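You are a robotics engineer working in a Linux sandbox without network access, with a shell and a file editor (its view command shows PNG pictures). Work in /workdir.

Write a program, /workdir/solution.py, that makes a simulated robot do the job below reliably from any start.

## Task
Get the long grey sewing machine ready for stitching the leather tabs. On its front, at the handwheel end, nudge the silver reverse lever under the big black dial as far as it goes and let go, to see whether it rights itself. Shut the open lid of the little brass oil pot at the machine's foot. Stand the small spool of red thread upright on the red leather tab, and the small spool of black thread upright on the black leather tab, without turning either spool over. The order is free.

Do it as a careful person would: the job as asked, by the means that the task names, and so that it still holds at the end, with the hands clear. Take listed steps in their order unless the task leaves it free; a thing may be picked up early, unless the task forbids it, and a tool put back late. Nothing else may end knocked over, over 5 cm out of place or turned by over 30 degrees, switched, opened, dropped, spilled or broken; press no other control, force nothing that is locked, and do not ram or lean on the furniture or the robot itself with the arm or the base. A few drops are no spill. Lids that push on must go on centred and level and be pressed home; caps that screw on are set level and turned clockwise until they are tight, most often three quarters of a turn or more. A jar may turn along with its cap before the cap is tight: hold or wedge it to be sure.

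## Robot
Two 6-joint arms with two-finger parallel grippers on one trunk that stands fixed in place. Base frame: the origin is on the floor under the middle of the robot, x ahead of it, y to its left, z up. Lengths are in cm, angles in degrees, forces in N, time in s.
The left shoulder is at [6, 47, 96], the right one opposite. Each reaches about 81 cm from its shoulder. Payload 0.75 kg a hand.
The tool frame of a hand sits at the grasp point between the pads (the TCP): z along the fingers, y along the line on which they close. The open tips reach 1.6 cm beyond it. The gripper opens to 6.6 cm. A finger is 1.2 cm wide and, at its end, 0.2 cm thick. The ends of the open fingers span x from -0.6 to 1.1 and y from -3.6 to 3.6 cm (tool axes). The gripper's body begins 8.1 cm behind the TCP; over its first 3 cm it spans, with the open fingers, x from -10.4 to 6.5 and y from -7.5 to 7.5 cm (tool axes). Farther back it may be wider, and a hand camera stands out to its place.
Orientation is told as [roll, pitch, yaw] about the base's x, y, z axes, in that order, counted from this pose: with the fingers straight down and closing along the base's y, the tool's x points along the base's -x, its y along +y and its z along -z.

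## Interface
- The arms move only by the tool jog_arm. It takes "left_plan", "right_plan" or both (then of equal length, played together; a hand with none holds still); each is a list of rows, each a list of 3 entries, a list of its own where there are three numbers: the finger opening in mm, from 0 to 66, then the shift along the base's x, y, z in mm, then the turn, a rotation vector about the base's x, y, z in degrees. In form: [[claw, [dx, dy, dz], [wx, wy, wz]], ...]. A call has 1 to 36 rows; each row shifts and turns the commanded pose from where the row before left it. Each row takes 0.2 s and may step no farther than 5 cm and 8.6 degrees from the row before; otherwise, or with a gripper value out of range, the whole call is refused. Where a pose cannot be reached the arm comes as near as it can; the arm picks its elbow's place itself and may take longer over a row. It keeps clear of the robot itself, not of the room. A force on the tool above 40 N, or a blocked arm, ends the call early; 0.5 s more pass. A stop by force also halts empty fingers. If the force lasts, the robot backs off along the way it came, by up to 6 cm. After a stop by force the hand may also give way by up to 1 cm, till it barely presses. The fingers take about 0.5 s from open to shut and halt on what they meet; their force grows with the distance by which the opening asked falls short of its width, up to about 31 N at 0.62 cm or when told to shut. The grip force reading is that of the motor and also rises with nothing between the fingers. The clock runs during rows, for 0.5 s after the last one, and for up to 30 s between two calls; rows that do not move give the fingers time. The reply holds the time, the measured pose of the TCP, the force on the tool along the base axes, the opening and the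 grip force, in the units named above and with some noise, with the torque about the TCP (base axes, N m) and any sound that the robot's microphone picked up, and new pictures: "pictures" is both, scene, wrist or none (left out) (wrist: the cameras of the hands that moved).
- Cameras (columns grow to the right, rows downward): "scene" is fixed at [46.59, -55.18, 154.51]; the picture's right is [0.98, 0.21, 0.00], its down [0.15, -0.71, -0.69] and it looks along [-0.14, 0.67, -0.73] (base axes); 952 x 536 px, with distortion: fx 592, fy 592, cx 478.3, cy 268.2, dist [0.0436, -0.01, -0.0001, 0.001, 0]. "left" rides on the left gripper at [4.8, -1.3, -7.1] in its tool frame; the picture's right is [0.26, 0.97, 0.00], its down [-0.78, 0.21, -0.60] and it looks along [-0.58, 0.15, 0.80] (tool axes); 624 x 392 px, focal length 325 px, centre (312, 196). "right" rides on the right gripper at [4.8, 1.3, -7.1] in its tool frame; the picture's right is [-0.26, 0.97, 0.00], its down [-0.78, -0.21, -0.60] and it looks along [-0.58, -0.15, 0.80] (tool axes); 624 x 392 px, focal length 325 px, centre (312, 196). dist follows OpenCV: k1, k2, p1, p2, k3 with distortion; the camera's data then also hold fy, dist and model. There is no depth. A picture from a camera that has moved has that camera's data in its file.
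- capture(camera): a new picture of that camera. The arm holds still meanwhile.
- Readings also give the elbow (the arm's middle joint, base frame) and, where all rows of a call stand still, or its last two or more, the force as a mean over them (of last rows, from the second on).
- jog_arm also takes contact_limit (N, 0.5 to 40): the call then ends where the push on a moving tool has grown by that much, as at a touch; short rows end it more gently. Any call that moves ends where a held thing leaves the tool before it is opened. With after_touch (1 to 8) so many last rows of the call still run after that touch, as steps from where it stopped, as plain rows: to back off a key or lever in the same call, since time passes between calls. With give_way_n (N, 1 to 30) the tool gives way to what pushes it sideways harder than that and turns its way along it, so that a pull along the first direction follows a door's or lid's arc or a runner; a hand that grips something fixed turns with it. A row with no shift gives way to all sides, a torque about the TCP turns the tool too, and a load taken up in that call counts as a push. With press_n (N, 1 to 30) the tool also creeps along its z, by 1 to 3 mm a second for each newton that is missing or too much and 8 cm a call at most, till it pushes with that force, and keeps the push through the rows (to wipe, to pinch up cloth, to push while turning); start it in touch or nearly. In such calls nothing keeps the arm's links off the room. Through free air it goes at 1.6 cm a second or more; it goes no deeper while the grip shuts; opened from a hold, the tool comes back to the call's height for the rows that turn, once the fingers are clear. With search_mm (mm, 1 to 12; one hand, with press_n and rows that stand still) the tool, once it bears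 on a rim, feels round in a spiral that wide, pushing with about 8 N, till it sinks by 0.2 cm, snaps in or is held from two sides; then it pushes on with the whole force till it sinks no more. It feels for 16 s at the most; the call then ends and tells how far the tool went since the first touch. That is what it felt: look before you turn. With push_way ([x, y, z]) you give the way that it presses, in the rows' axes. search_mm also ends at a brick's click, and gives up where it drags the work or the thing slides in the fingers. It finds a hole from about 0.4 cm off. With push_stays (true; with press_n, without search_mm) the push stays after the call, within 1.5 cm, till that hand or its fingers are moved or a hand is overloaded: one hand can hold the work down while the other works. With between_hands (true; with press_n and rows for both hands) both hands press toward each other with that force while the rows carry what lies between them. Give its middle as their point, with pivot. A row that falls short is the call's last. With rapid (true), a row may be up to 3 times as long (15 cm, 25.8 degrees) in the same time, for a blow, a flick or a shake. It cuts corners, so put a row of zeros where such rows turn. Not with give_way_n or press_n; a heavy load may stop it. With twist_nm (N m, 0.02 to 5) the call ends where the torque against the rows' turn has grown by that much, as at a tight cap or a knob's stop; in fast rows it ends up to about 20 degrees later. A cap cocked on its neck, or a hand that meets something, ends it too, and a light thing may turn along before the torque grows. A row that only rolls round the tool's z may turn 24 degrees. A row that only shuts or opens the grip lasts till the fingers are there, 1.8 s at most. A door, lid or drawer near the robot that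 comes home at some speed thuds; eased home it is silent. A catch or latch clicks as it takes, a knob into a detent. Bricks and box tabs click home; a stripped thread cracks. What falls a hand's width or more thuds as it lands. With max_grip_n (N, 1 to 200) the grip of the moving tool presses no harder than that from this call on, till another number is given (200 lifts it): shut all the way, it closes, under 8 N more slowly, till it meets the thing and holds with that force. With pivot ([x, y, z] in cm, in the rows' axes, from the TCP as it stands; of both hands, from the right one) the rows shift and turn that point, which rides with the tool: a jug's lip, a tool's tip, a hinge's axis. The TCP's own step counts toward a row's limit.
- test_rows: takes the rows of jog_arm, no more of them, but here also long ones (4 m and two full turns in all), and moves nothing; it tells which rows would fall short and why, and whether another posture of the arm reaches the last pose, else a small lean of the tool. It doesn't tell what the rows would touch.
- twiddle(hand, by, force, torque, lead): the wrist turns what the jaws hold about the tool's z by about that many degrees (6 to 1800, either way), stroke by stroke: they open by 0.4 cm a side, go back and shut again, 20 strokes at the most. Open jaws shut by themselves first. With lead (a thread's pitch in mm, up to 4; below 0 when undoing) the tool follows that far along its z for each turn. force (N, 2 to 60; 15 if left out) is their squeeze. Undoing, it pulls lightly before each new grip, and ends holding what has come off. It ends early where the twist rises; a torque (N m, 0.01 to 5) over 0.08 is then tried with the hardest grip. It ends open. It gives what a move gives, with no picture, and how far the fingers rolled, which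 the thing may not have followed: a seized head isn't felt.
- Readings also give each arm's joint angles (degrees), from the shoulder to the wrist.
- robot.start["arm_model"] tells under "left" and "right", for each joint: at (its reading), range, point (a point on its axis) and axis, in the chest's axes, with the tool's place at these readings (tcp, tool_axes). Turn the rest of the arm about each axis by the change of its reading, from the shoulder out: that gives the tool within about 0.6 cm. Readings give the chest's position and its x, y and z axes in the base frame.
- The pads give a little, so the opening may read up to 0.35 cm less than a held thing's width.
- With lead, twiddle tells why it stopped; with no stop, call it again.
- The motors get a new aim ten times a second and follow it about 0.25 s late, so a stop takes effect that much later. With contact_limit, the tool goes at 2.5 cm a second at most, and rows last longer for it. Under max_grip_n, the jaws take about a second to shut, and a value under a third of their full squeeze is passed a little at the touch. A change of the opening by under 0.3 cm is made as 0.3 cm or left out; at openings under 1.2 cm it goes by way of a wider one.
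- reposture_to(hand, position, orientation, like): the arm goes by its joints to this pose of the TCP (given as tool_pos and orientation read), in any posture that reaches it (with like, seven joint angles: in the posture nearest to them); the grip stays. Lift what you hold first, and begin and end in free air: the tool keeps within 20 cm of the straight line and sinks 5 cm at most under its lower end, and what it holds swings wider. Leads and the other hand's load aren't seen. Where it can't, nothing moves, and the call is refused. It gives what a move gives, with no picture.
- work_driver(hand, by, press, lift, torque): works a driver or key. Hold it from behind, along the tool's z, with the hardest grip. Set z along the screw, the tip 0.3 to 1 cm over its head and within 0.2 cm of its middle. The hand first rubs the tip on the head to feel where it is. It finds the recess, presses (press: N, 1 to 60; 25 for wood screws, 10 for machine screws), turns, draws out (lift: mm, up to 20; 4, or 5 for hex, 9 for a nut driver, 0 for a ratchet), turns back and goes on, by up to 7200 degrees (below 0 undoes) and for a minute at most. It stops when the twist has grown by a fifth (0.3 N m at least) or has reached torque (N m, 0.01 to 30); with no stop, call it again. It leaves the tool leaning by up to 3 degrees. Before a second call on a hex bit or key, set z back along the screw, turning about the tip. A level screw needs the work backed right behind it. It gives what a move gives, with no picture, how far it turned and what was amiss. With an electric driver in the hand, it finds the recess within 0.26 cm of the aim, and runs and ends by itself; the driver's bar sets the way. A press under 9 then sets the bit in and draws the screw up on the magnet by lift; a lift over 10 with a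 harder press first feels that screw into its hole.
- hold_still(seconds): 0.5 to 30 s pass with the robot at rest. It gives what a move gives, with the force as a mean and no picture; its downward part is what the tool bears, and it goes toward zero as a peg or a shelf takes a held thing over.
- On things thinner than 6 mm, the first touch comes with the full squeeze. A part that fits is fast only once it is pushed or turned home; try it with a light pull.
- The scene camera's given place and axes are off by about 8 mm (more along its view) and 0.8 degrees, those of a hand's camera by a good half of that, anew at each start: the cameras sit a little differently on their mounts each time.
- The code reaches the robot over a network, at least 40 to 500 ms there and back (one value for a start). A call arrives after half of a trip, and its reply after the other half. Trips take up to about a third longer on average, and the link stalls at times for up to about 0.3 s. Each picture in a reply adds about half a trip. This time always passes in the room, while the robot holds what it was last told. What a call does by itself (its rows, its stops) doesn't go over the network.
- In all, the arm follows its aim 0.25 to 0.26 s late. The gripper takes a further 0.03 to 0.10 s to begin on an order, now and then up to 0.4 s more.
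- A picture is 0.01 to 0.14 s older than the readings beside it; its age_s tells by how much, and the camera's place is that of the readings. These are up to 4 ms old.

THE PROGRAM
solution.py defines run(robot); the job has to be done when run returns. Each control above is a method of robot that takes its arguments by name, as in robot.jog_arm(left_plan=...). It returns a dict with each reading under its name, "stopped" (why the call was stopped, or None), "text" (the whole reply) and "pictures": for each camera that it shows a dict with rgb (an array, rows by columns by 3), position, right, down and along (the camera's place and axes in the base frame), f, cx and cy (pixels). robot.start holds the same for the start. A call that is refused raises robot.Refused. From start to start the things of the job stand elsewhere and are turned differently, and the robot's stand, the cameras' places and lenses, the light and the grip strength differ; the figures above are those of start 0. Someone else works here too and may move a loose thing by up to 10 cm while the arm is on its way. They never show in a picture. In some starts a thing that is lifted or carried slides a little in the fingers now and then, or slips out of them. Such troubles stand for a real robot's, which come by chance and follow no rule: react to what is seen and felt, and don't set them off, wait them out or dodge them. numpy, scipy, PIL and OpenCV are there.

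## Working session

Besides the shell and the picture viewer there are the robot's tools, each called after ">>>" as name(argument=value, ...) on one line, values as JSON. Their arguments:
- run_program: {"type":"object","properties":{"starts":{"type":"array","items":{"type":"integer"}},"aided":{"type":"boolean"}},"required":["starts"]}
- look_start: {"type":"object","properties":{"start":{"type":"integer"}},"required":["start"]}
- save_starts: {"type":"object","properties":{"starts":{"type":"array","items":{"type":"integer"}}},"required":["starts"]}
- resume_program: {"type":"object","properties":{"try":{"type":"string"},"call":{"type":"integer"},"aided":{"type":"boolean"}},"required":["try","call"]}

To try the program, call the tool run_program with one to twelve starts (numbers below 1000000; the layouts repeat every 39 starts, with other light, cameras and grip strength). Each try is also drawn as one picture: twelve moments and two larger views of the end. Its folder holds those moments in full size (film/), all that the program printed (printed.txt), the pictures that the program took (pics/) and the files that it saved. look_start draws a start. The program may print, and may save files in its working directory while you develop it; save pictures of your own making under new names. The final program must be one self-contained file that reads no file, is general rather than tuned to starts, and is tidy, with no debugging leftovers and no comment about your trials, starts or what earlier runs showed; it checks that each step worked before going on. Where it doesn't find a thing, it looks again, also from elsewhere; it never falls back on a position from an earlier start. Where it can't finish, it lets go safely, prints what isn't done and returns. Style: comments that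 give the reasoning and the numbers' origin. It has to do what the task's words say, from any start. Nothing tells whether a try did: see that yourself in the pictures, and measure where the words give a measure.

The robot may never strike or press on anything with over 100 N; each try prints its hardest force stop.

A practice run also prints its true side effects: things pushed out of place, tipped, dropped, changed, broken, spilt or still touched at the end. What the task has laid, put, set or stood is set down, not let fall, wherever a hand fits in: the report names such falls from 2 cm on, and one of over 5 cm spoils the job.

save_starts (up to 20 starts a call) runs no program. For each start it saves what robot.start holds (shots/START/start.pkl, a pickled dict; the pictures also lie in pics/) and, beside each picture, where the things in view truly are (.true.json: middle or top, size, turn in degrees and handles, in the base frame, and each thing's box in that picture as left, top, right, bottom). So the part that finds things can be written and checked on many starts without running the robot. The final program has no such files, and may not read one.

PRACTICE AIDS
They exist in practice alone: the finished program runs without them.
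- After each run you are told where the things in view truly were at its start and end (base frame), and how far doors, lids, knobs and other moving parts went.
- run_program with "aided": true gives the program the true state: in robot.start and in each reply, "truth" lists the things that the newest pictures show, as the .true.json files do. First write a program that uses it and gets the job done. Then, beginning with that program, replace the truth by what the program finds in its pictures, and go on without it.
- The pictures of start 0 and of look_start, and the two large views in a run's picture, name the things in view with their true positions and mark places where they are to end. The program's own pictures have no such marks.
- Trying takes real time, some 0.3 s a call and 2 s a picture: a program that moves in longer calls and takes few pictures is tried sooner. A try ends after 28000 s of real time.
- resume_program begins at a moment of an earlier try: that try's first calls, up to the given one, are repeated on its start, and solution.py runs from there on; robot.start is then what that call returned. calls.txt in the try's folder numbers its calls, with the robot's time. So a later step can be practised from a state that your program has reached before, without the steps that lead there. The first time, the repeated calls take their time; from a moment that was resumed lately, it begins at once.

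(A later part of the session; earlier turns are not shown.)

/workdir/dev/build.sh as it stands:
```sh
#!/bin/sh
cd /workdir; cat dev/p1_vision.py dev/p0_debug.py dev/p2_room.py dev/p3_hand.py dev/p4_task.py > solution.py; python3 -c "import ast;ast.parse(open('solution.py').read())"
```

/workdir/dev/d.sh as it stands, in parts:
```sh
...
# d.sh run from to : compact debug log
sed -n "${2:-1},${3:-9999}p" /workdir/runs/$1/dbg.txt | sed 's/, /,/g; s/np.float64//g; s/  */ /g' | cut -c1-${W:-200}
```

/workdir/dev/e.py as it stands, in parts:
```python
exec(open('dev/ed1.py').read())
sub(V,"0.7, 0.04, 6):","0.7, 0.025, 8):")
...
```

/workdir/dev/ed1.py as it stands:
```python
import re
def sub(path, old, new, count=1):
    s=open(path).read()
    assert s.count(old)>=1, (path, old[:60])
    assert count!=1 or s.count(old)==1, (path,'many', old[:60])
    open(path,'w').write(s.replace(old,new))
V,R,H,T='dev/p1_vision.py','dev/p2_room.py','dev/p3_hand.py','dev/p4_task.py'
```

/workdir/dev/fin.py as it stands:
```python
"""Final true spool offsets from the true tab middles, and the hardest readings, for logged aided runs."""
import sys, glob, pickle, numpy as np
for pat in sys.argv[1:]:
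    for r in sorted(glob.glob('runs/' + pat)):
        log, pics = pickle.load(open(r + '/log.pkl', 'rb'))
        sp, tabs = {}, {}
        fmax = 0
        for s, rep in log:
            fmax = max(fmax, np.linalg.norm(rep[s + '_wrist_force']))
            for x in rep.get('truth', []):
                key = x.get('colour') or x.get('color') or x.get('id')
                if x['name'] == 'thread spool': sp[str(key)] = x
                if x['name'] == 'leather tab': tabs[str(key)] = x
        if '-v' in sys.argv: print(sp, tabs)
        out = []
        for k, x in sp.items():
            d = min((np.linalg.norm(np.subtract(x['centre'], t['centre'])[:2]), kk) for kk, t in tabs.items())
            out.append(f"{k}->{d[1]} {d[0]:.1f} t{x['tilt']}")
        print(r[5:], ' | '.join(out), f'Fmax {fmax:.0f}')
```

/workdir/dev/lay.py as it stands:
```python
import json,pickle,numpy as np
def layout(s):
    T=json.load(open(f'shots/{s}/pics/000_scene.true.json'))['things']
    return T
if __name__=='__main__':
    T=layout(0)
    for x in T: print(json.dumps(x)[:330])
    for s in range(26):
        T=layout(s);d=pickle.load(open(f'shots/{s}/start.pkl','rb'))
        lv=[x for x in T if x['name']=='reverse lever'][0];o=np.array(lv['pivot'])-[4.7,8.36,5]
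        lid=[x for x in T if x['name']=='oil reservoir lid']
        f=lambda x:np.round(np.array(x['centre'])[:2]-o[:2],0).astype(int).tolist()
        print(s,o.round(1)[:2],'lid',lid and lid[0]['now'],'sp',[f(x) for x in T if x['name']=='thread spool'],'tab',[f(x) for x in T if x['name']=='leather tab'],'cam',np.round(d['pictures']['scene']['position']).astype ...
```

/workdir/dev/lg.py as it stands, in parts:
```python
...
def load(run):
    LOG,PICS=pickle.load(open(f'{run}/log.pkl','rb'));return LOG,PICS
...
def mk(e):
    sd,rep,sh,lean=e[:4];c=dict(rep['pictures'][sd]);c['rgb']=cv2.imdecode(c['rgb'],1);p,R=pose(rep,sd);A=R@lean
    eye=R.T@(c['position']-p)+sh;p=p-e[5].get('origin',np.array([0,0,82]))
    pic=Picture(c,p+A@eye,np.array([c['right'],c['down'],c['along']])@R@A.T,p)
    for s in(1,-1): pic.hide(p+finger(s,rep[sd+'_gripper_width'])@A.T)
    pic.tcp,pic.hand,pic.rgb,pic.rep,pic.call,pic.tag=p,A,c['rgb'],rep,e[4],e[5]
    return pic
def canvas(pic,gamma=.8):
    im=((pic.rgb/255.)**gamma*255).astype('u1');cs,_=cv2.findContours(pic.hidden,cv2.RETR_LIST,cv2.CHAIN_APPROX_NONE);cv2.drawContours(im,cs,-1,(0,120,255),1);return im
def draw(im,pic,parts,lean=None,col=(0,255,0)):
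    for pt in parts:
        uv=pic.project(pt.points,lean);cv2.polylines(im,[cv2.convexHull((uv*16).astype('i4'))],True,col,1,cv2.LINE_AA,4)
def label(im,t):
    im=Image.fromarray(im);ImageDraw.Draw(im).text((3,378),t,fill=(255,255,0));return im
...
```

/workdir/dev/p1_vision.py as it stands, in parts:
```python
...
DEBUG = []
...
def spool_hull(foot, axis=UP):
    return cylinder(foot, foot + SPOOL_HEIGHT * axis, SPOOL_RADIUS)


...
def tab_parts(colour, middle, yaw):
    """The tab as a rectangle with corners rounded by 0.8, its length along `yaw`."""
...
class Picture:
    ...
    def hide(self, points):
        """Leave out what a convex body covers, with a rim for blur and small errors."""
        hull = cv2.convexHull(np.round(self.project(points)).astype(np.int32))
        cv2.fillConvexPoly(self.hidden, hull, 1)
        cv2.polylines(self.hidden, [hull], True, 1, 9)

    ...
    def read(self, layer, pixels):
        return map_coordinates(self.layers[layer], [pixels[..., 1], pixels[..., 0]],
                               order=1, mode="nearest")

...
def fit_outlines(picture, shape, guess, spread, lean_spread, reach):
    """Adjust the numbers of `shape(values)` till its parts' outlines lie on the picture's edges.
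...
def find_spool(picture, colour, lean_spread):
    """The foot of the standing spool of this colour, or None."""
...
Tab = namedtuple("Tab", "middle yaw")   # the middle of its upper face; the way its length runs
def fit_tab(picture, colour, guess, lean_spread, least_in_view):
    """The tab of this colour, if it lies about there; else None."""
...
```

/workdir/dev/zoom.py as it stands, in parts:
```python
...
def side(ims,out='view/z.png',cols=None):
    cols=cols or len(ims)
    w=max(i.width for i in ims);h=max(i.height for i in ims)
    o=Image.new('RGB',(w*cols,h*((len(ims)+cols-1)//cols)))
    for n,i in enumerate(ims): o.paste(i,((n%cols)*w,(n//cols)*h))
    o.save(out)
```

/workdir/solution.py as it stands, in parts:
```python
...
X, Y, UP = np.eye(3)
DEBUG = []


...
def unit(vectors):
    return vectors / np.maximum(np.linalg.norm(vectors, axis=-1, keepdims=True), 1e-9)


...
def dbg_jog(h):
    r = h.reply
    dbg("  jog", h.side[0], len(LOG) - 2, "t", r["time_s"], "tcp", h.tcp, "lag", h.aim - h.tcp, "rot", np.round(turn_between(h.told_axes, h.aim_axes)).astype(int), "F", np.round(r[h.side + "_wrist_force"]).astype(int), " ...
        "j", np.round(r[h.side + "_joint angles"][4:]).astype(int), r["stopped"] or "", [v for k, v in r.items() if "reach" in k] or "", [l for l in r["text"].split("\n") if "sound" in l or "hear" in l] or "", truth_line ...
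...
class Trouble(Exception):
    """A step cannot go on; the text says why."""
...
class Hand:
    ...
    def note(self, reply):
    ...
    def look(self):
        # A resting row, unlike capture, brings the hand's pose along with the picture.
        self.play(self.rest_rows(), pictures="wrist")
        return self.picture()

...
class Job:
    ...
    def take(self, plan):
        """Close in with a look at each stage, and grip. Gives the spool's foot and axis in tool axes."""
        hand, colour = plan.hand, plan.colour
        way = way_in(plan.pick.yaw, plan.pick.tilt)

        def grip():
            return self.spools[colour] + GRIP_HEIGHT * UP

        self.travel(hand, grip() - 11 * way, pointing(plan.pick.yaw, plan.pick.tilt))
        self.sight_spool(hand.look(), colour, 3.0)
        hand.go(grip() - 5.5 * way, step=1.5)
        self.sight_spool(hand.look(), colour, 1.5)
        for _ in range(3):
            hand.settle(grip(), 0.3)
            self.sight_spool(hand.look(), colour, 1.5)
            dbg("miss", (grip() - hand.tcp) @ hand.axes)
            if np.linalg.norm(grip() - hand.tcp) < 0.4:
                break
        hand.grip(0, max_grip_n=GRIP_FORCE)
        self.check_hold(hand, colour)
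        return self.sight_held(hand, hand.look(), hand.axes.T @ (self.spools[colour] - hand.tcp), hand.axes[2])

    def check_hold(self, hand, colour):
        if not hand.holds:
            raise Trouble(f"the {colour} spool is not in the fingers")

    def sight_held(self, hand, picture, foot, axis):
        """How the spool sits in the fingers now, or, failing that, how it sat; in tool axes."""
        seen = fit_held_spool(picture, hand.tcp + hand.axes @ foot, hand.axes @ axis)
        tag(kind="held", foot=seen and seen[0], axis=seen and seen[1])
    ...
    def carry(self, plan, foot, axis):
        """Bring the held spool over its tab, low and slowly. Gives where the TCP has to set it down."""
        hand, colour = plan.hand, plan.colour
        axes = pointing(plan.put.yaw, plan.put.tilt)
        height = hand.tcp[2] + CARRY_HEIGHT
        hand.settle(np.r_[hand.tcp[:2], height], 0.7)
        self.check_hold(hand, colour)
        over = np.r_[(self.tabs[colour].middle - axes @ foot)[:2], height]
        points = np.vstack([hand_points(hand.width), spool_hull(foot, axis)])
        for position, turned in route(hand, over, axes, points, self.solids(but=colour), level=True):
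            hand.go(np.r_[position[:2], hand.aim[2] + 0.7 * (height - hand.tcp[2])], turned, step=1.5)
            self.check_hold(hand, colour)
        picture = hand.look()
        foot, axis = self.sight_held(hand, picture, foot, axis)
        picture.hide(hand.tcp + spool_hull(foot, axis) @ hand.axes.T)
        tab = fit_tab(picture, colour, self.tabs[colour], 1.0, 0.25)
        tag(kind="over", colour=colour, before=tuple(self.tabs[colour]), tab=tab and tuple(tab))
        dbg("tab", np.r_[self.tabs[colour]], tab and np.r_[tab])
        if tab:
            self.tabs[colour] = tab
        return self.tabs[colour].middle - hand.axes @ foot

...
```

```bash
cd /workdir && cat > dev/z16.py <<'EOF'
exec(open("dev/ev.py").read().split("\nif __name__")[0])
ims=[]
for run,call in [a.split(':') for a in sys.argv[1:]]:
    call=int(call);L,P=load('runs/'+run);e=[e for e in P if e[4]==call][0];p=mk(e);k=e[5];col=k['colour']
    f=find_spool(p,col,1.0)
    if f is not None: p.hide(spool_hull(f))
    im=canvas(p);b=Tab(*k['before']);draw(im,p,tab_parts(col,*b))
    values=np.r_[b.middle,b.yaw]
    for reach in (1.5,.8):
        fit=fit_outlines(p,lambda v:tab_parts(col,v[:3],v[3]),np.r_[values[:2],b.middle[2],values[3]],[2,2,.6,15],1.0,reach);values=fit.values
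        print(np.round(values,2),fit.in_view,fit.matched)
    DEBUG.clear();print(fit_tab(p,col,b,1.0,.5),DEBUG)
    ims.append(label(im,f'{run} {call}'))
side(ims,cols=3)
EOF
python3 dev/z16.py 013_start57:123; sed -i 's/key = x.get(.colour.) or x.get(.color.) or x.get(.id.)/key = int(np.linalg.norm(np.subtract(x["centre"], o)[:2] - [-21.3, 0.4]) < 4)/; s/^        fmax = 0/        fmax = 0; o = [np.array(x["pivot"]) - [4.7, 8.36, 5] for s, rep in log for x in rep.get("truth", []) if x["name"] == "reverse lever"][0]/' dev/fin.py; python3 dev/fin.py '01[1-3]*'
```

```text
[-21.43   0.22   1.02  86.33] [0.859375] [0.43636364]
[-21.4    0.27   0.9   86.21] [0.859375] [0.41818182]
None []
011_start12 0->0 0.5 t0 | 1->1 0.2 t2 Fmax 33
011_start13 0->0 0.3 t0 | 1->1 0.6 t3 Fmax 27
011_start14 0->0 0.5 t0 | 1->1 0.3 t2 Fmax 34
011_start3 0->0 0.3 t0 | 1->1 0.2 t2 Fmax 26
011_start5 0->0 0.1 t0 | 1->1 0.2 t2 Fmax 30
011_start7 0->0 0.2 t0 | 1->1 0.1 t2 Fmax 24
012_start15 0->0 0.6 t0 | 1->1 0.2 t2 Fmax 24
012_start16 0->0 0.1 t0 | 1->1 0.4 t3 Fmax 27
012_start17 0->0 0.5 t0 | 1->1 0.2 t2 Fmax 24
012_start19 0->0 0.1 t0 | 1->1 0.2 t2 Fmax 31
012_start21 0->0 0.3 t0 | 1->1 0.3 t2 Fmax 29
012_start22 0->0 0.2 t0 | 1->1 0.3 t2 Fmax 23
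012_start23 0->0 0.2 t0 | 1->1 0.3 t3 Fmax 27
012_start24 0->0 0.5 t0 | 1->1 0.6 t2 Fmax 24
012_start25 0->0 0.4 t0 | 1->1 0.1 t2 Fmax 25
013_start39 0->0 0.1 t0 | 1->1 0.4 t2 Fmax 23
013_start44 0->0 0.2 t0 | 1->1 0.2 t2 Fmax 27
013_start47 0->0 0.1 t0 | 1->1 0.2 t2 Fmax 23
013_start48 0->0 1.3 t0 | 1->1 0.9 t2 Fmax 23
013_start49 0->0 0.6 t0 | 1->1 0.2 t2 Fmax 27
013_start50 0->0 0.6 t0 | 1->1 0.2 t2 Fmax 29
013_start57 0->0 0.2 t0 | 1->1 0.4 t3 Fmax 27
013_start59 0->0 1.1 t0 | 1->1 0.4 t2 Fmax 26
013_start79 0->0 0.2 t0 | 1->1 0.4 t2 Fmax 29
013_start80 0->0 0.2 t0 | 1->1 0.7 t3 Fmax 34
013_start82 0->0 0.3 t0 | 1->1 0.2 t3 Fmax 31
013_start84 0->0 0.3 t0 | 1->1 0.4 t2 Fmax 24
```

View /workdir/view/z.png

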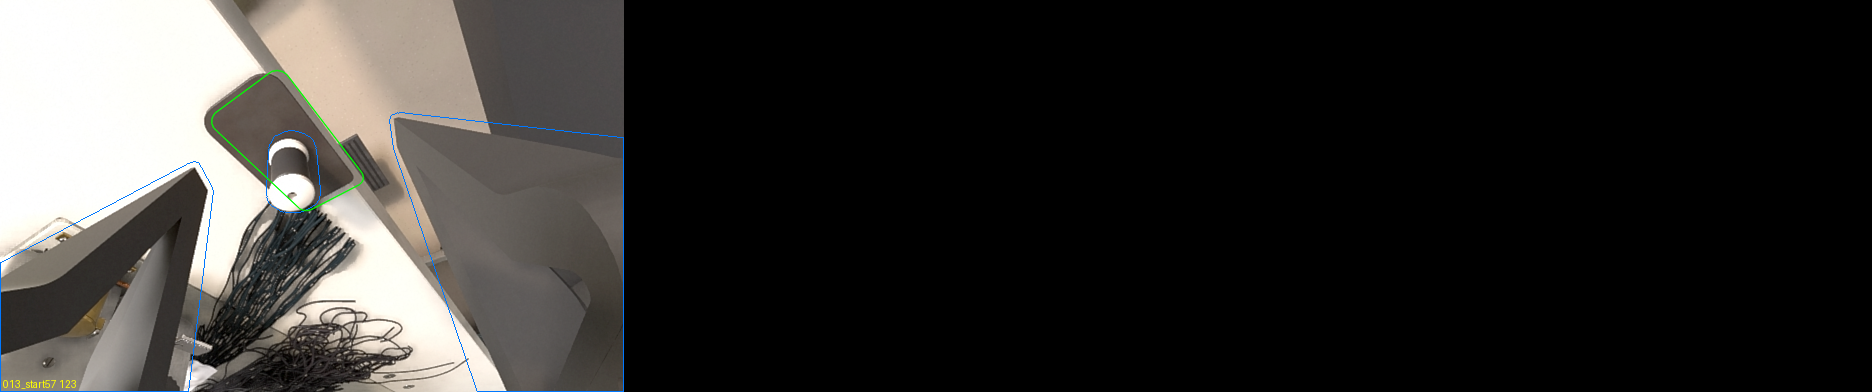

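```bash
cd /workdir && for r in 013_start48 013_start59; do echo == $r; grep -n -E '^(PLAN|held|tab|down|rest|INSPECT|M right|right camera)' runs/$r/dbg.txt | sed 's/, /,/g; s/np.float64//g; s/  */ /g' | cut -c1-200; done
```

```text
== 013_start48
2:right camera [0.03,0.29,0.06] 1.0
84:M right [52.79,-2.76,82.25] [-0.14,0.22,0.49] [-0.57,2.2,-1.11] [1.0,1.0] [0.86,1.0]
99:tab black [-20.45,0.12,0.08,89.23] [-20.93,0.1,0.15,89.79]
100:INSPECT black [-14.03,-17.96,0.0] False
101:PLAN black right [2.6,3.4,58.6,40.0] [2.6,12.2,84.7,40.0]
121:held [1.9,-0.11,2.13] [1.83,-0.22,2.04] [-2.85,-1.03] [0.69,0.56,0.73,0.74]
132:held [1.83,-0.22,2.04] [1.92,-0.15,1.95] [-0.33,2.97] [0.8,0.66,0.64,1.0]
133:tab [-20.93,0.1,0.15,89.79] None
143:down [-20.95,0.81,2.54] 1.38 True
146:rest [-0.03,0.24,-0.46]
154:tab black [-20.93,0.1,0.15,89.79] [-20.85,0.26,0.14,90.17]
155:INSPECT black [0.78,-0.16,-0.0] True
160:tab red [-19.11,-13.92,-0.42,95.91] [-19.12,-14.02,-0.31,97.02]
161:INSPECT red [2.25,-19.7,-0.0] False
166:M right [53.17,-3.11,81.71] [0.38,-0.35,-0.54] [0.38,0.81,-0.03] [1.0,0.6] [0.94,0.97]
168:PLAN red right [1.8,2.1,17.2,50.0] [2.4,8.8,12.5,50.0]
195:held [2.57,-0.03,2.23] [2.36,0.16,2.19] [0.4,-0.93] [0.21,0.55,0.79,0.82]
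205:held [2.36,0.16,2.19] None None [0.47,0.44,0.65,0.22]
206:tab [-19.49,-13.67,0.23,97.02] None
214:down [-19.39,-13.61,3.34] 1.95 True
217:rest [0.01,0.04,-0.33]
225:tab red [-19.49,-13.67,0.23,97.02] [-19.67,-13.73,0.14,96.52]
226:INSPECT red [-0.51,-1.03,-0.0] True
232:tab black [-21.23,0.62,0.68,90.17] [-21.37,0.58,0.59,89.84]
233:INSPECT black [0.81,-0.17,0.0] True
== 013_start59
2:right camera [-0.57,-0.05,0.59] 1.0
89:M right [53.54,-4.01,81.25] [1.56,-0.46,-0.41] [0.24,-1.49,2.51] [1.0,1.0] [0.86,1.0]
109:tab black [-21.85,0.52,0.36,90.09] [-21.55,0.35,0.71,90.22]
110:INSPECT black [-23.51,-7.52,0.0] False
111:PLAN black right [3.0,12.9,29.1,20.0] [3.0,13.4,59.1,20.0]
127:held [1.15,0.02,2.69] [1.06,0.04,2.67] [-0.13,-0.81] [0.52,0.58,0.64,0.97]
140:held [1.06,0.04,2.67] [1.04,0.02,2.77] [0.9,-0.11] [0.5,1.0,0.57,0.97]
141:tab [-21.55,0.35,0.71,90.22] [-21.28,0.67,0.95,90.17]
150:down [-21.25,0.87,3.72] 2.4 True
153:rest [-0.26,-0.1,-0.36]
161:tab black [-21.28,0.67,0.95,90.17] [-21.37,0.6,0.8,90.38]
162:INSPECT black [0.19,0.3,-0.0] True
167:tab red [-19.75,-15.42,0.23,21.67] [-19.35,-16.18,0.4,21.67]
168:INSPECT red [18.5,-5.54,0.0] False
174:PLAN red right [2.6,3.2,56.1,45.0] [2.6,13.3,68.6,45.0]
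188:held [2.11,-0.17,1.97] [2.03,0.11,1.93] [-1.23,-4.7] [0.47,0.5,0.7,0.64]
199:held [2.03,0.11,1.93] [1.96,0.06,2.0] [1.23,-4.64] [0.35,0.86,0.7,0.62]
200:tab [-19.35,-16.18,0.4,21.67] None
205:down [-19.05,-16.06,4.19] 1.69 True
208:rest [-0.06,-0.04,0.84]
216:tab red [-19.35,-16.18,0.4,21.67] [-19.37,-16.12,0.42,21.61]
217:INSPECT red [-0.7,-1.03,-0.0] True
223:tab black [-21.37,0.6,0.8,90.38] [-21.4,0.58,0.77,90.39]
224:INSPECT black [0.21,0.28,0.0] True
```

```bash
cd /workdir && cat > dev/z17.py <<'EOF'
exec(open("dev/ev.py").read().split("\nif __name__")[0])
ims=[];n=0
for run in sorted(glob.glob('runs/01[1-9]*')):
    L,P=load(run)
    for e in P:
        k=e[5]
        if k.get('kind')!='over': continue
        n+=1
        if k['tab']: continue
        p=mk(e);col=k['colour']
        if k.get('foot') is not None: p.hide(spool_hull(k['foot'],k['axis']))
        im=canvas(p);b=Tab(*k['before']);draw(im,p,tab_parts(col,*b))
        values=np.r_[b.middle,b.yaw]
        for reach in (1.5,.8):
            fit=fit_outlines(p,lambda v:tab_parts(col,v[:3],v[3]),np.r_[values[:2],b.middle[2],values[3]],[2,2,.6,15],1.0,reach);values=fit.values
        DEBUG.clear();fit_tab(p,col,b,1.0,.25)
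        print(run,e[4],col,np.round(values-np.r_[b],2),fit.in_view.round(2),fit.matched.round(2),[np.round(x[1:],2) for x in DEBUG])
        ims.append(label(im,f'{run} {e[4]}'))
print(n)
side(ims[:9],cols=3)
EOF
python3 dev/z17.py
```

```text
runs/011_start12 106 red [ 0.   -0.73  0.27 -1.13] [0.23] [0.93] []
runs/012_start24 77 red [-0.4   0.29  0.37  1.04] [0.25] [1.] [array([ 0.57, -1.16,  0.02,  1.  ,  0.25])]
runs/012_start24 108 black [0.27 0.6  0.24 3.56] [0.34] [0.59] []
runs/013_start48 74 black [-0.08 -0.98 -0.22  1.15] [0.22] [0.93] []
runs/013_start48 117 red [-1.43  1.11 -0.03 -1.21] [0.19] [0.83] []
runs/013_start59 112 red [-0.    1.54  0.62 -3.49] [0.19] [0.58] []
54
```

View /workdir/view/z.png

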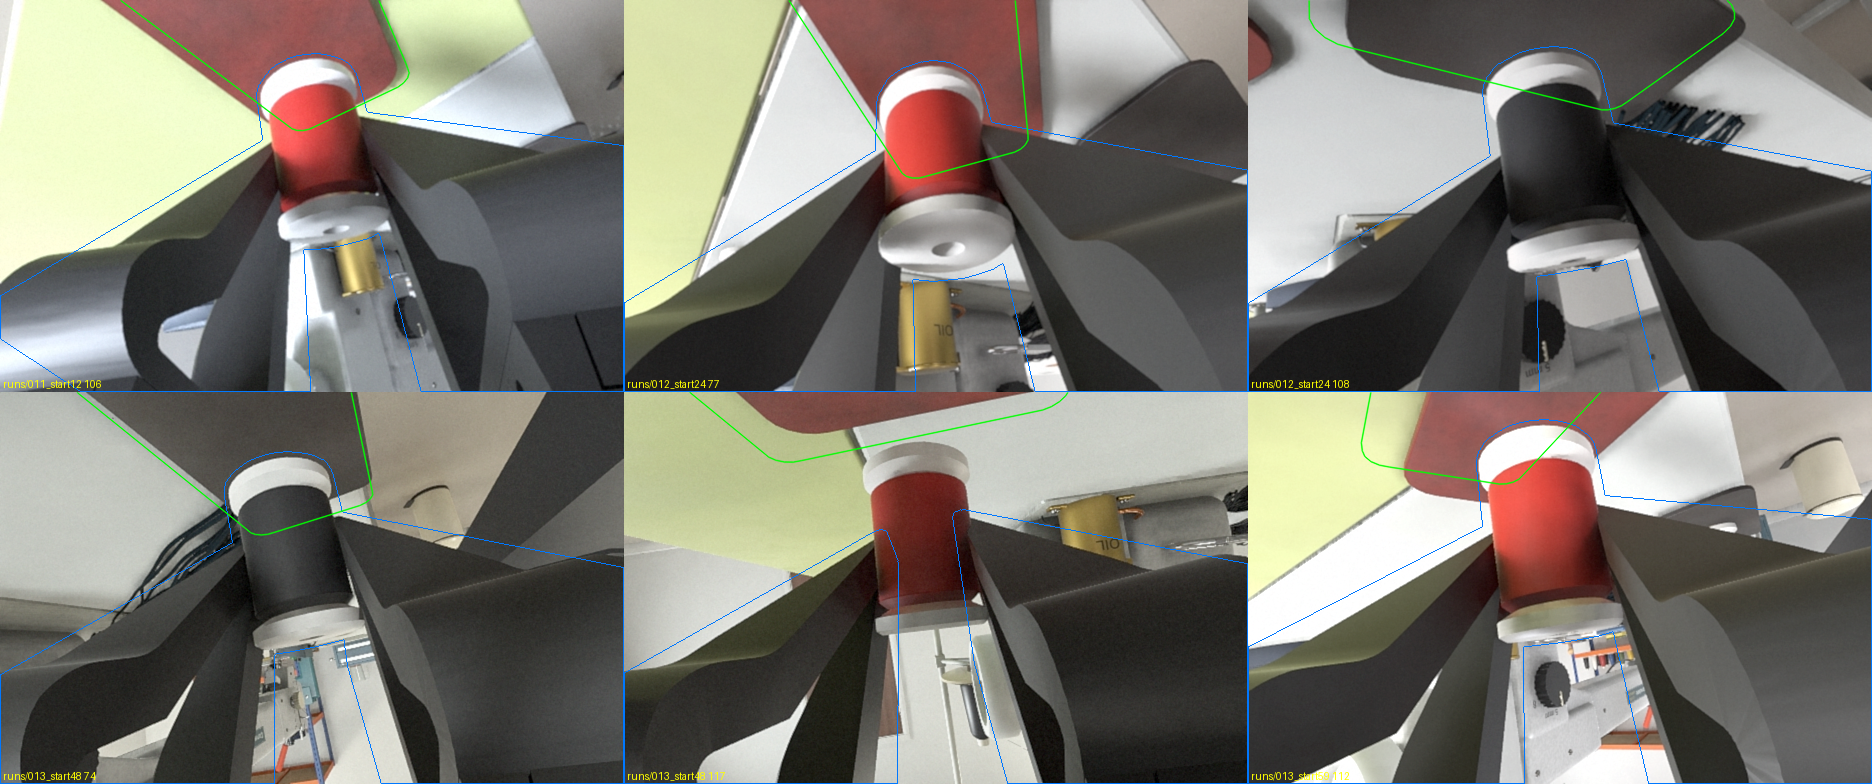

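```bash
cd /workdir && python3 - <<'EOF'
exec(open('dev/ed1.py').read())
sub(T,"""        tab = fit_tab(picture, colour, self.tabs[colour], 1.0, 0.25)
""","""        # A flat hand's camera shows just a fifth of the tab's outline beyond the spool.
        tab = fit_tab(picture, colour, self.tabs[colour], 1.0, 0.15)
""")
EOF
sh dev/build.sh
cat > dev/inject.py <<'EOF'
"""Practice-only build: drop the first carried spool on the way, to exercise the recovery code."""
s = open('/workdir/solution.py').read()
old = """            self.check_hold(hand, colour)
        picture = hand.look()
"""
new = """            self.check_hold(hand, colour)
            if not FAULT:
                FAULT.append(1)
                way = (15 * unit((over - hand.tcp) * [1, 1, 0])).tolist()
                hand.note(hand.robot.jog_arm(**{hand.side + "_plan": [[29, way, [0, 0, 0]]] * 2 + [[0, way, [0, 0, 0]]]}))
                dbg_jog(hand)
                hand.aim, hand.aim_axes = hand.tcp, hand.told_axes
                raise Trouble("injected slip")
        picture = hand.look()
"""
assert old in s
open('/workdir/solution.py', 'w').write(s.replace(old, new).replace("DEBUG = []", "DEBUG = []\nFAULT = []"))
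EOF
python3 dev/inject.py
```

```text
(no output)
```

>>> run_program(starts=[15,16,21,25], aided=true)

```text
start 15: the program ran to its end; ended at 413 s after 296 calls; force stops 0; side effects: spool tipped; picture: runs/014_start15/film.png
truly, at the start (base frame, cm): reverse lever middle [52.8, 17.5, 87.1], turned to -0.0 degrees (shut 0.0, open 22.0); oil reservoir lid middle [53.3, 10.1, 91.2], turned to 110.0 degrees (shut 0.0, open 110.0); thread spool middle [50.5, -10.9, 84.1], turned 77.0 degrees; leather tab middle [42.4, -15.1, 82.1], turned 153.0 degrees; thread spool middle [40.2, -4.9, 84.1], turned -42.0 degrees; leather tab middle [32.0, 7.0, 82.3], turned -180.0 degrees; stitch length dial middle [54.8, 17.5, 92.5], turned to 60.0 degrees (shut 0.0, open 120.0); handwheel middle [61.2, -1.2, 98.4], turned to 0.0 degrees (shut 0.0, open 360.0); winder tension knob middle [64.6, 23.5, 107.7], turned to 90.0 degrees (shut 0.0, open 180.0); thin cord middle [54.2, 23.7, 82.8]; thin cord middle [54.1, 24.8, 83.0]; thin cord middle [54.3, 23.8, 82.7]; thin cord middle [54.1, 24.2, 82.7]; thin cord middle [54.6, 22.8, 82.5]; thin cord middle [54.4, 22.9, 82.3]; thin cord middle [54.3, 23.6, 82.5]
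truly, at the end (base frame, cm): reverse lever middle [52.8, 17.5, 87.1], turned to -0.0 degrees (shut 0.0, open 22.0); oil reservoir lid middle [53.3, 6.5, 88.6], turned to -0.0 degrees (shut 0.0, open 110.0); thread spool middle [42.5, -15.1, 84.4], turned 90.0 degrees; leather tab middle [42.4, -15.1, 82.1], turned 153.0 degrees; thread spool middle [36.7, -5.4, 83.4], turned -35.0 degrees; leather tab middle [32.0, 7.0, 82.3], turned -180.0 degrees; wound bobbin middle [62.2, 32.9, 105.0], turned 90.0 degrees; bobbin winder latch middle [63.7, 35.0, 105.0], turned to 0.0 degrees (shut 0.0, open 46.0); thin cord middle [53.2, 29.4, 82.7]; thin cord middle [53.2, 29.5, 82.4]; thin cord middle [53.4, 29.1, 82.7]; thin cord middle [53.3, 29.1, 82.4]; winder tension knob middle [64.6, 23.5, 107.7], turned to 90.0 degrees (shut 0.0, open 180.0); thin cord middle [53.3, 28.7, 82.2]; thin cord middle [53.5, 28.8, 82.4]; thin cord middle [53.5, 27.7, 82.6]
truly, parts that move: reverse lever turns from 0 (shut) to 22 (open) degrees: -0 at the start, -0 to 22 on the way, -0 at the end; oil reservoir lid turns from 0 (shut) to 110 (open) degrees: 110 at the start, -0 to 110 on the way, -0 at the end; stitch length dial turns from 0 (shut) to 120 (open) degrees: 60 at the start, 60 to 60 on the way, 60 at the end; handwheel turns from 0 (shut) to 360 (open) degrees: 0 at the start, 0 to 0 on the way, 0 at the end; winder tension knob turns from 0 (shut) to 180 (open) degrees: 90 at the start, 90 to 90 on the way, 90 at the end; bobbin winder latch turns from 0 (shut) to 46 (open) degrees: 0 at the start, 0 to 0 on the way, 0 at the end; machine power switch turns from -12 (shut) to 12 (open) degrees: -12 at the start, -12 to -12 on the way, -12 at the end; thread tension knob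 turns from 0 (shut) to 240 (open) degrees: 120 at the start, 120 to 120 on the way, 120 at the end
The reverse lever went to its stop and was let go; it righted itself.
The oil pot is shut.
Trouble: injected slip.
Trouble: the black spool is not where it was.
Trouble: a spool or a tab was not found.
Trouble: a spool or a tab was not found.
Trouble: a spool or a tab was not found.
Trouble: the black spool is not where it was.
Trouble: a spool or a tab was not found.
Trouble: a spool or a tab was not found.
Not done: the spools do not both stand on their tabs.

start 16: the program ran to its end; ended at 364 s after 250 calls; force stops 0; side effects: spool tipped; spool on the floor; spool was dropped, not set down; picture: runs/014_start16/film.png
truly, at the start (base frame, cm): reverse lever middle [52.8, 17.5, 87.1], turned to -0.0 degrees (shut 0.0, open 22.0); oil reservoir lid middle [53.3, 10.1, 91.2], turned to 110.0 degrees (shut 0.0, open 110.0); thread spool middle [50.3, -19.6, 84.1], turned 126.0 degrees; leather tab middle [38.6, -17.1, 82.1], turned 30.0 degrees; thread spool middle [35.0, -1.8, 84.1], turned 72.0 degrees; leather tab middle [32.0, 7.0, 82.3], turned -180.0 degrees; thread take-up lever middle [56.4, 77.1, 100.9], turned to 0.0 degrees (shut 0.0, open 45.0); thread tension knob middle [55.6, 73.6, 96.7], turned to 120.0 degrees (shut 0.0, open 240.0); loose elastic cord middle [44.6, 64.2, 82.2]; loose elastic cord middle [44.4, 59.5, 82.1]; handwheel middle [61.2, -1.2, 98.4], turned to 0.0 degrees (shut 0.0, open 360.0); presser foot middle [63.1, 81.6, 85.8], slid to 0.79 (shut 0.0, open 1.1); bobbin slide plate middle [60.4, 85.0, 82.1], slid to 0.0 (shut 0.0, open 5.0); stitch length dial middle [54.8, 17.5, 92.5], turned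 to 60.0 degrees (shut 0.0, open 120.0)
truly, at the end (base frame, cm): reverse lever middle [52.8, 17.5, 87.1], turned to -0.0 degrees (shut 0.0, open 22.0); oil reservoir lid middle [53.3, 6.5, 88.6], turned to -0.0 degrees (shut 0.0, open 110.0); thread spool middle [38.7, -16.9, 84.4], turned 146.0 degrees; leather tab middle [38.6, -17.1, 82.1], turned 30.0 degrees; leather tab middle [32.0, 7.0, 82.3], turned -180.0 degrees; wound bobbin middle [62.2, 32.9, 105.0], turned 90.0 degrees; bobbin winder latch middle [63.7, 35.0, 105.0], turned to 0.0 degrees (shut 0.0, open 46.0); thin cord middle [53.2, 29.4, 82.7]; thin cord middle [53.3, 29.4, 82.4]; thin cord middle [53.4, 29.1, 82.7]; thin cord middle [53.3, 29.1, 82.4]; winder tension knob middle [64.6, 23.4, 107.7], turned to 90.0 degrees (shut 0.0, open 180.0); thin cord middle [53.3, 28.7, 82.2]; thin cord middle [53.5, 28.7, 82.4]; thin cord middle [53.6, 27.7, 82.6]; thin cord middle [53.7, 27.8, 82.5]
truly, parts that move: reverse lever turns from 0 (shut) to 22 (open) degrees: -0 at the start, -0 to 22 on the way, -0 at the end; oil reservoir lid turns from 0 (shut) to 110 (open) degrees: 110 at the start, -0 to 110 on the way, -0 at the end; thread take-up lever turns from 0 (shut) to 45 (open) degrees: 0 at the start, 0 to 0 on the way, 0 at the end; thread tension knob turns from 0 (shut) to 240 (open) degrees: 120 at the start, 120 to 120 on the way, 120 at the end; handwheel turns from 0 (shut) to 360 (open) degrees: 0 at the start, 0 to 0 on the way, 0 at the end; presser foot slides from 0 (shut) to 11 (open) mm: 7.9 at the start, 7.9 to 7.9 on the way, 7.9 at the end; bobbin slide plate slides from 0 (shut) to 50 (open) mm: 0 at the start, 0 to 0 on the way, 0 at the end; stitch length dial turns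 from 0 (shut) to 120 (open) degrees: 60 at the start, 60 to 60 on the way, 60 at the end
The reverse lever went to its stop and was let go; it righted itself.
The oil pot is shut.
Trouble: the red spool is not where it was.
Trouble: injected slip.
Trouble: the black spool is not where it was.
Trouble: a spool or a tab was not found.
Trouble: a spool or a tab was not found.
Trouble: a spool or a tab was not found.
Trouble: a spool or a tab was not found.
Trouble: a spool or a tab was not found.
Not done: the spools do not both stand on their tabs.

start 21: the program ran to its end; ended at 334 s after 228 calls; force stops 0; side effects: spool tipped; picture: runs/014_start21/film.png
truly, at the start (base frame, cm): reverse lever middle [52.8, 17.5, 87.1], turned to -0.0 degrees (shut 0.0, open 22.0); oil reservoir lid middle [53.3, 10.1, 91.2], turned to 110.0 degrees (shut 0.0, open 110.0); thread spool middle [40.7, -21.0, 84.1], turned -69.0 degrees; leather tab middle [34.2, -19.3, 82.1], turned 18.0 degrees; thread spool middle [41.3, -14.1, 84.1], turned 128.0 degrees; leather tab middle [32.0, 7.0, 82.3], turned -180.0 degrees; stitch length dial middle [54.8, 17.5, 92.5], turned to 60.0 degrees (shut 0.0, open 120.0); winder tension knob middle [64.6, 23.4, 107.7], turned to 90.0 degrees (shut 0.0, open 180.0); wound bobbin middle [62.2, 32.9, 105.0], turned 90.0 degrees; thin cord middle [54.2, 23.7, 82.8]; thin cord middle [54.1, 24.8, 83.0]; thin cord middle [53.9, 25.4, 82.9]; thin cord middle [54.1, 24.2, 82.7]; thin cord middle [53.8, 25.1, 82.7]; thin cord middle [53.7, 26.1, 82.8]; thin cord middle [54.3, 23.8, 82.7]
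truly, at the end (base frame, cm): reverse lever middle [52.8, 17.5, 87.1], turned to -0.0 degrees (shut 0.0, open 22.0); oil reservoir lid middle [53.3, 6.5, 88.6], turned to -0.0 degrees (shut 0.0, open 110.0); thread spool middle [40.1, -14.9, 83.4], turned -134.0 degrees; leather tab middle [34.2, -19.3, 82.1], turned 18.0 degrees; thread spool middle [41.5, -13.9, 84.1], turned 127.0 degrees; leather tab middle [32.0, 7.0, 82.3], turned -180.0 degrees; loose elastic cord middle [44.4, 59.5, 82.1]; wound bobbin middle [62.2, 32.9, 105.0], turned 90.0 degrees; bobbin winder latch middle [63.7, 35.0, 105.0], turned to 0.0 degrees (shut 0.0, open 46.0); loose elastic cord middle [44.6, 64.2, 82.2]; thread tension knob middle [55.6, 73.6, 96.7], turned to 120.0 degrees (shut 0.0, open 240.0); thin cord middle [53.2, 29.4, 82.7]; thin cord middle [53.3, 29.4, 82.4]; thin cord middle [53.4, 29.1, 82.7]; thin cord middle [53.3, 29.1, 82.4]; winder tension knob middle [64.6, 23.4, 107.7], turned to 90.0 degrees (shut 0.0, open 180.0)
truly, parts that move: reverse lever turns from 0 (shut) to 22 (open) degrees: -0 at the start, -0 to 22 on the way, -0 at the end; oil reservoir lid turns from 0 (shut) to 110 (open) degrees: 110 at the start, -0 to 110 on the way, -0 at the end; stitch length dial turns from 0 (shut) to 120 (open) degrees: 60 at the start, 60 to 60 on the way, 60 at the end; winder tension knob turns from 0 (shut) to 180 (open) degrees: 90 at the start, 90 to 90 on the way, 90 at the end; bobbin winder latch turns from 0 (shut) to 46 (open) degrees: 0 at the start, 0 to 0 on the way, 0 at the end; handwheel turns from 0 (shut) to 360 (open) degrees: 0 at the start, 0 to 0 on the way, 0 at the end; machine power switch turns from -12 (shut) to 12 (open) degrees: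 -12 at the start, -12 to -12 on the way, -12 at the end; thread tension knob turns from 0 (shut) to 240 (open) degrees: 120 at the start, 120 to 120 on the way, 120 at the end
The reverse lever went to its stop and was let go; it righted itself.
The oil pot is shut.
Trouble: injected slip.
Trouble: the black spool is not where it was.
Trouble: the red spool is not where it was.
Trouble: a spool or a tab was not found.
Trouble: a spool or a tab was not found.
Trouble: a spool or a tab was not found.
Trouble: a spool or a tab was not found.
Trouble: a spool or a tab was not found.
Not done: the spools do not both stand on their tabs.

start 25: the program ran to its end; ended at 401 s after 276 calls; force stops 0; side effects: spool tipped; picture: runs/014_start25/film.png
truly, at the start (base frame, cm): reverse lever middle [57.8, 12.5, 87.1], turned to -0.0 degrees (shut 0.0, open 22.0); oil reservoir lid middle [58.3, 5.1, 91.2], turned to 110.0 degrees (shut 0.0, open 110.0); thread spool middle [58.0, -21.9, 84.1], turned -41.0 degrees; leather tab middle [43.8, -7.5, 82.1], turned -79.0 degrees; thread spool middle [53.2, -10.9, 84.1], turned 27.0 degrees; leather tab middle [37.0, 2.0, 82.3], turned -180.0 degrees; stitch length dial middle [59.8, 12.5, 92.5], turned to 60.0 degrees (shut 0.0, open 120.0); wound bobbin middle [67.2, 27.9, 105.0], turned 90.0 degrees; winder tension knob middle [69.6, 18.4, 107.7], turned to 90.0 degrees (shut 0.0, open 180.0); thin cord middle [58.7, 21.1, 82.8]; thin cord middle [58.7, 21.5, 82.9]; thin cord middle [59.1, 19.8, 83.0]; thin cord middle [58.9, 20.4, 82.9]; thin cord middle [58.8, 20.1, 82.7]; thin cord middle [59.2, 18.7, 82.8]; thin cord middle [58.6, 20.6, 82.5]
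truly, at the end (base frame, cm): reverse lever middle [57.8, 12.5, 87.1], turned to -0.0 degrees (shut 0.0, open 22.0); oil reservoir lid middle [58.3, 1.5, 88.6], turned to -0.0 degrees (shut 0.0, open 110.0); thread spool middle [49.5, -22.6, 83.4], turned -69.0 degrees; leather tab middle [43.8, -7.5, 82.1], turned -79.0 degrees; thread spool middle [37.0, 2.2, 84.6], turned 50.0 degrees; leather tab middle [37.1, 2.1, 82.3], turned 179.0 degrees; wound bobbin middle [67.2, 27.9, 105.0], turned 90.0 degrees; bobbin winder latch middle [68.7, 30.0, 105.0], turned to 0.0 degrees (shut 0.0, open 46.0)
truly, parts that move: reverse lever turns from 0 (shut) to 22 (open) degrees: -0 at the start, -0 to 22 on the way, -0 at the end; oil reservoir lid turns from 0 (shut) to 110 (open) degrees: 110 at the start, -0 to 110 on the way, -0 at the end; stitch length dial turns from 0 (shut) to 120 (open) degrees: 60 at the start, 60 to 60 on the way, 60 at the end; winder tension knob turns from 0 (shut) to 180 (open) degrees: 90 at the start, 90 to 90 on the way, 90 at the end; bobbin winder latch turns from 0 (shut) to 46 (open) degrees: 0 at the start, 0 to 0 on the way, 0 at the end; handwheel turns from 0 (shut) to 360 (open) degrees: 0 at the start, 0 to 0 on the way, 0 at the end; machine power switch turns from -12 (shut) to 12 (open) degrees: -12 at the start, -12 to -12 on the way, -12 at the end; thread tension knob turns from 0 (shut) to 240 (open) degrees: 120 at the start, 120 to 120 on the way, 120 at the end
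The reverse lever went to its stop and was let go; it righted itself.
The oil pot is shut.
Trouble: injected slip.
Trouble: the red spool is not where it was.
Trouble: a spool or a tab was not found.
Trouble: a spool or a tab was not found.
Trouble: a spool or a tab was not found.
Trouble: a spool or a tab was not found.
Trouble: a spool or a tab was not found.
Trouble: a spool or a tab was not found.
Not done: the spools do not both stand on their tabs.
```

```bash
cd /workdir && for r in 014_start15 014_start16 014_start21 014_start25; do echo == $r; grep -B4 -A6 'TROUBLE injected' runs/$r/dbg.txt | sed 's/, /,/g; s/np.float64//g; s/  */ /g; s/rev=-0.0 oil=-0.0//; s/rot [^ ]* //; s/ j [^ ]*//' | cut -c1-170; done
```

```text
== 014_start15
 route [0.0,0.0,0.0] 0.0 [9.11,3.19]
 jog r 65 t 94.3 tcp [-15.12,-8.86,5.59] lag [0.25,0.77,1.37] F [-6,-7,-6] w 2.13  sp[-2.8,-17.5,2.1]t0 sp[-15.3,-9.4,5.2]t3
 jog r 66 t 95.5 tcp [-17.5,-4.67,7.03] lag [2.63,-3.42,-0.07] F [-11,-19,-2] w 1.36  sp[-2.8,-17.5,2.1]t0 sp[-16.6,-12.0,1.4]t90
 jog r 67 t 96.3 tcp [-17.5,-4.66,7.04] lag [0.0,-0.01,-0.01] F [-8,-13,0] w 0.0  sp[-2.8,-17.5,2.1]t0 sp[-16.6,-12.0,1.4]t90
TROUBLE injected slip
back_off [0.0,0.0,1.0]
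 jog r 68 t 98.5 tcp [-17.33,-4.55,13.79] lag [-0.17,-0.11,2.75] F [0,1,-10] w 0.0  sp[-2.8,-17.5,2.1]t0 sp[-16.6,-12.0,1.4]t90
 jog r 69 t 99.7 tcp [-17.32,-4.51,14.02] lag [-0.18,-0.15,2.52] F [0,0,-7] w 6.6  sp[-2.8,-17.5,2.1]t0 sp[-16.6,-12.0,1.4]t90
look_at right [-10.1,-22.15,2.8] 22 [3.0,16.7,49.5,20.0]
 route [0.0,0.0,0.0] 0.0 [7.69,2.4]
 jog r 70 t 102.7 tcp [-16.82,-27.39,10.6] lag [0.05,-0.51,0.66] F [12,10,-1] w 6.6  sp[-2.8,-17.5,2.1]t0 sp[-16.6,-12.0,1.4]t90
== 014_start16
 route [0.0,0.0,0.0] 0.0 [14.29,3.48]
 jog r 82 t 121.8 tcp [-19.25,-7.0,6.64] lag [0.15,0.87,1.23] F [-5,-10,-6] w 2.27  sp[5.3,-22.5,2.1]t0 sp[-19.4,-7.1,5.4]t1
 jog r 83 t 123.3 tcp [-20.52,-2.47,7.74] lag [1.42,-3.66,0.13] F [-10,-20,-1] w 0.93 ['heard: thud']  sp[5.3,-22.5,2.1]t0 sp[-25.5,-23.9,-79.7]t104
 jog r 84 t 124.2 tcp [-20.55,-2.48,7.67] lag [0.03,0.01,0.07] F [-9,-19,-1] w 0.0  sp[5.3,-22.5,2.1]t0 sp[-24.8,-26.6,-80.6]t90
TROUBLE injected slip
back_off [0.0,0.0,1.0]
 jog r 85 t 126.5 tcp [-20.62,-2.38,14.75] lag [0.07,-0.1,2.42] F [0,-2,-10] w 0.0  sp[5.3,-22.5,2.1]t0 sp[-24.8,-26.8,-80.6]t90
 jog r 86 t 128.6 tcp [-20.63,-2.36,14.89] lag [0.08,-0.12,2.28] F [-3,-5,-2] w 6.59  sp[5.3,-22.5,2.1]t0 sp[-24.8,-26.8,-80.6]t90
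look_at right [-14.69,-23.19,3.38] 22 [3.0,25.9,55.6,30.0]
 route [0.0,0.0,0.0] 0.0 [8.86,2.35]
 jog r 87 t 131.9 tcp [-22.84,-30.71,12.24] lag [0.22,-0.54,-0.19] F [12,8,0] w 6.59  sp[5.3,-22.5,2.1]t0 sp[-24.8,-26.8,-80.6]t90
== 014_start21
 route [0.0,0.0,0.0] 0.0 [3.1,6.56]
 jog r 69 t 102.4 tcp [-15.58,-27.59,6.92] lag [0.05,0.44,0.49] F [14,9,-3] w 2.17  sp[-15.4,-27.4,5.0]t3 sp[-12.0,-20.7,2.1]t0
 jog r 70 t 103.8 tcp [-19.89,-26.29,7.12] lag [4.36,-0.86,0.29] F [10,8,-5] w 1.28  sp[-16.7,-25.4,1.6]t89 sp[-12.0,-20.7,2.1]t0
 jog r 71 t 104.7 tcp [-19.89,-26.31,7.12] lag [0.0,0.02,0.0] F [8,7,-5] w 0.0  sp[-13.2,-21.5,1.4]t90 sp[-11.8,-20.5,2.1]t0
TROUBLE injected slip
back_off [0.0,0.0,1.0]
 jog r 72 t 106.9 tcp [-20.11,-26.4,16.06] lag [0.22,0.09,0.56] F [-1,0,-10] w 0.0  sp[-13.2,-21.5,1.4]t90 sp[-11.8,-20.5,2.1]t0
 jog r 73 t 108.1 tcp [-20.03,-26.41,16.29] lag [0.14,0.1,0.33] F [-3,-2,-9] w 6.58  sp[-13.2,-21.5,1.4]t90 sp[-11.8,-20.5,2.1]t0
look_at right [-20.33,-0.35,4.3] 22 [3.0,14.9,71.2,20.0]
 route [0.0,0.0,0.0] 0.0 [9.42,5.6]
 jog r 74 t 111.1 tcp [-24.14,-8.21,13.63] lag [0.1,0.25,-0.52] F [-7,-16,-4] w 6.58  sp[-13.2,-21.5,1.4]t90 sp[-11.8,-20.5,2.1]t0
== 014_start25
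 route [-5.0,0.0,0.0] 0.0 [5.0,3.25]
 jog r 65 t 95.6 tcp [-3.11,-21.95,5.82] lag [0.22,0.51,1.81] F [18,9,-4] w 2.19  sp[-3.5,-22.2,4.6]t4 sp[-5.1,-12.5,2.1]t0
 jog r 66 t 96.9 tcp [-6.12,-18.5,5.69] lag [3.23,-2.94,1.94] F [19,11,-3] w 1.27  sp[-8.8,-24.2,1.4]t90 sp[-5.1,-12.5,2.1]t0
 jog r 67 t 97.7 tcp [-6.26,-18.45,5.7] lag [0.14,-0.05,-0.01] F [14,8,-3] w 0.0  sp[-8.8,-24.2,1.4]t90 sp[-5.1,-12.5,2.1]t0
TROUBLE injected slip
back_off [0.0,0.0,1.0]
 jog r 68 t 99.9 tcp [-6.03,-18.33,14.85] lag [-0.23,-0.12,0.35] F [1,0,-8] w 0.0  sp[-8.8,-24.2,1.4]t90 sp[-5.1,-12.5,2.1]t0
 jog r 69 t 101.1 tcp [-6.05,-18.29,14.99] lag [-0.21,-0.16,0.21] F [8,4,-5] w 6.59  sp[-8.8,-24.2,1.4]t90 sp[-5.1,-12.5,2.1]t0
look_at right [-21.91,0.9,3.56] 22 [3.0,19.3,67.5,20.0]
 route [0.0,0.0,0.0] 0.0 [8.2,2.94]
 jog r 70 t 105.5 tcp [-26.26,-6.95,13.79] lag [-0.61,-0.18,-0.8] F [11,14,0] w 6.59  sp[-8.8,-24.2,1.4]t90 sp[-5.1,-12.5,2.1]t0
```

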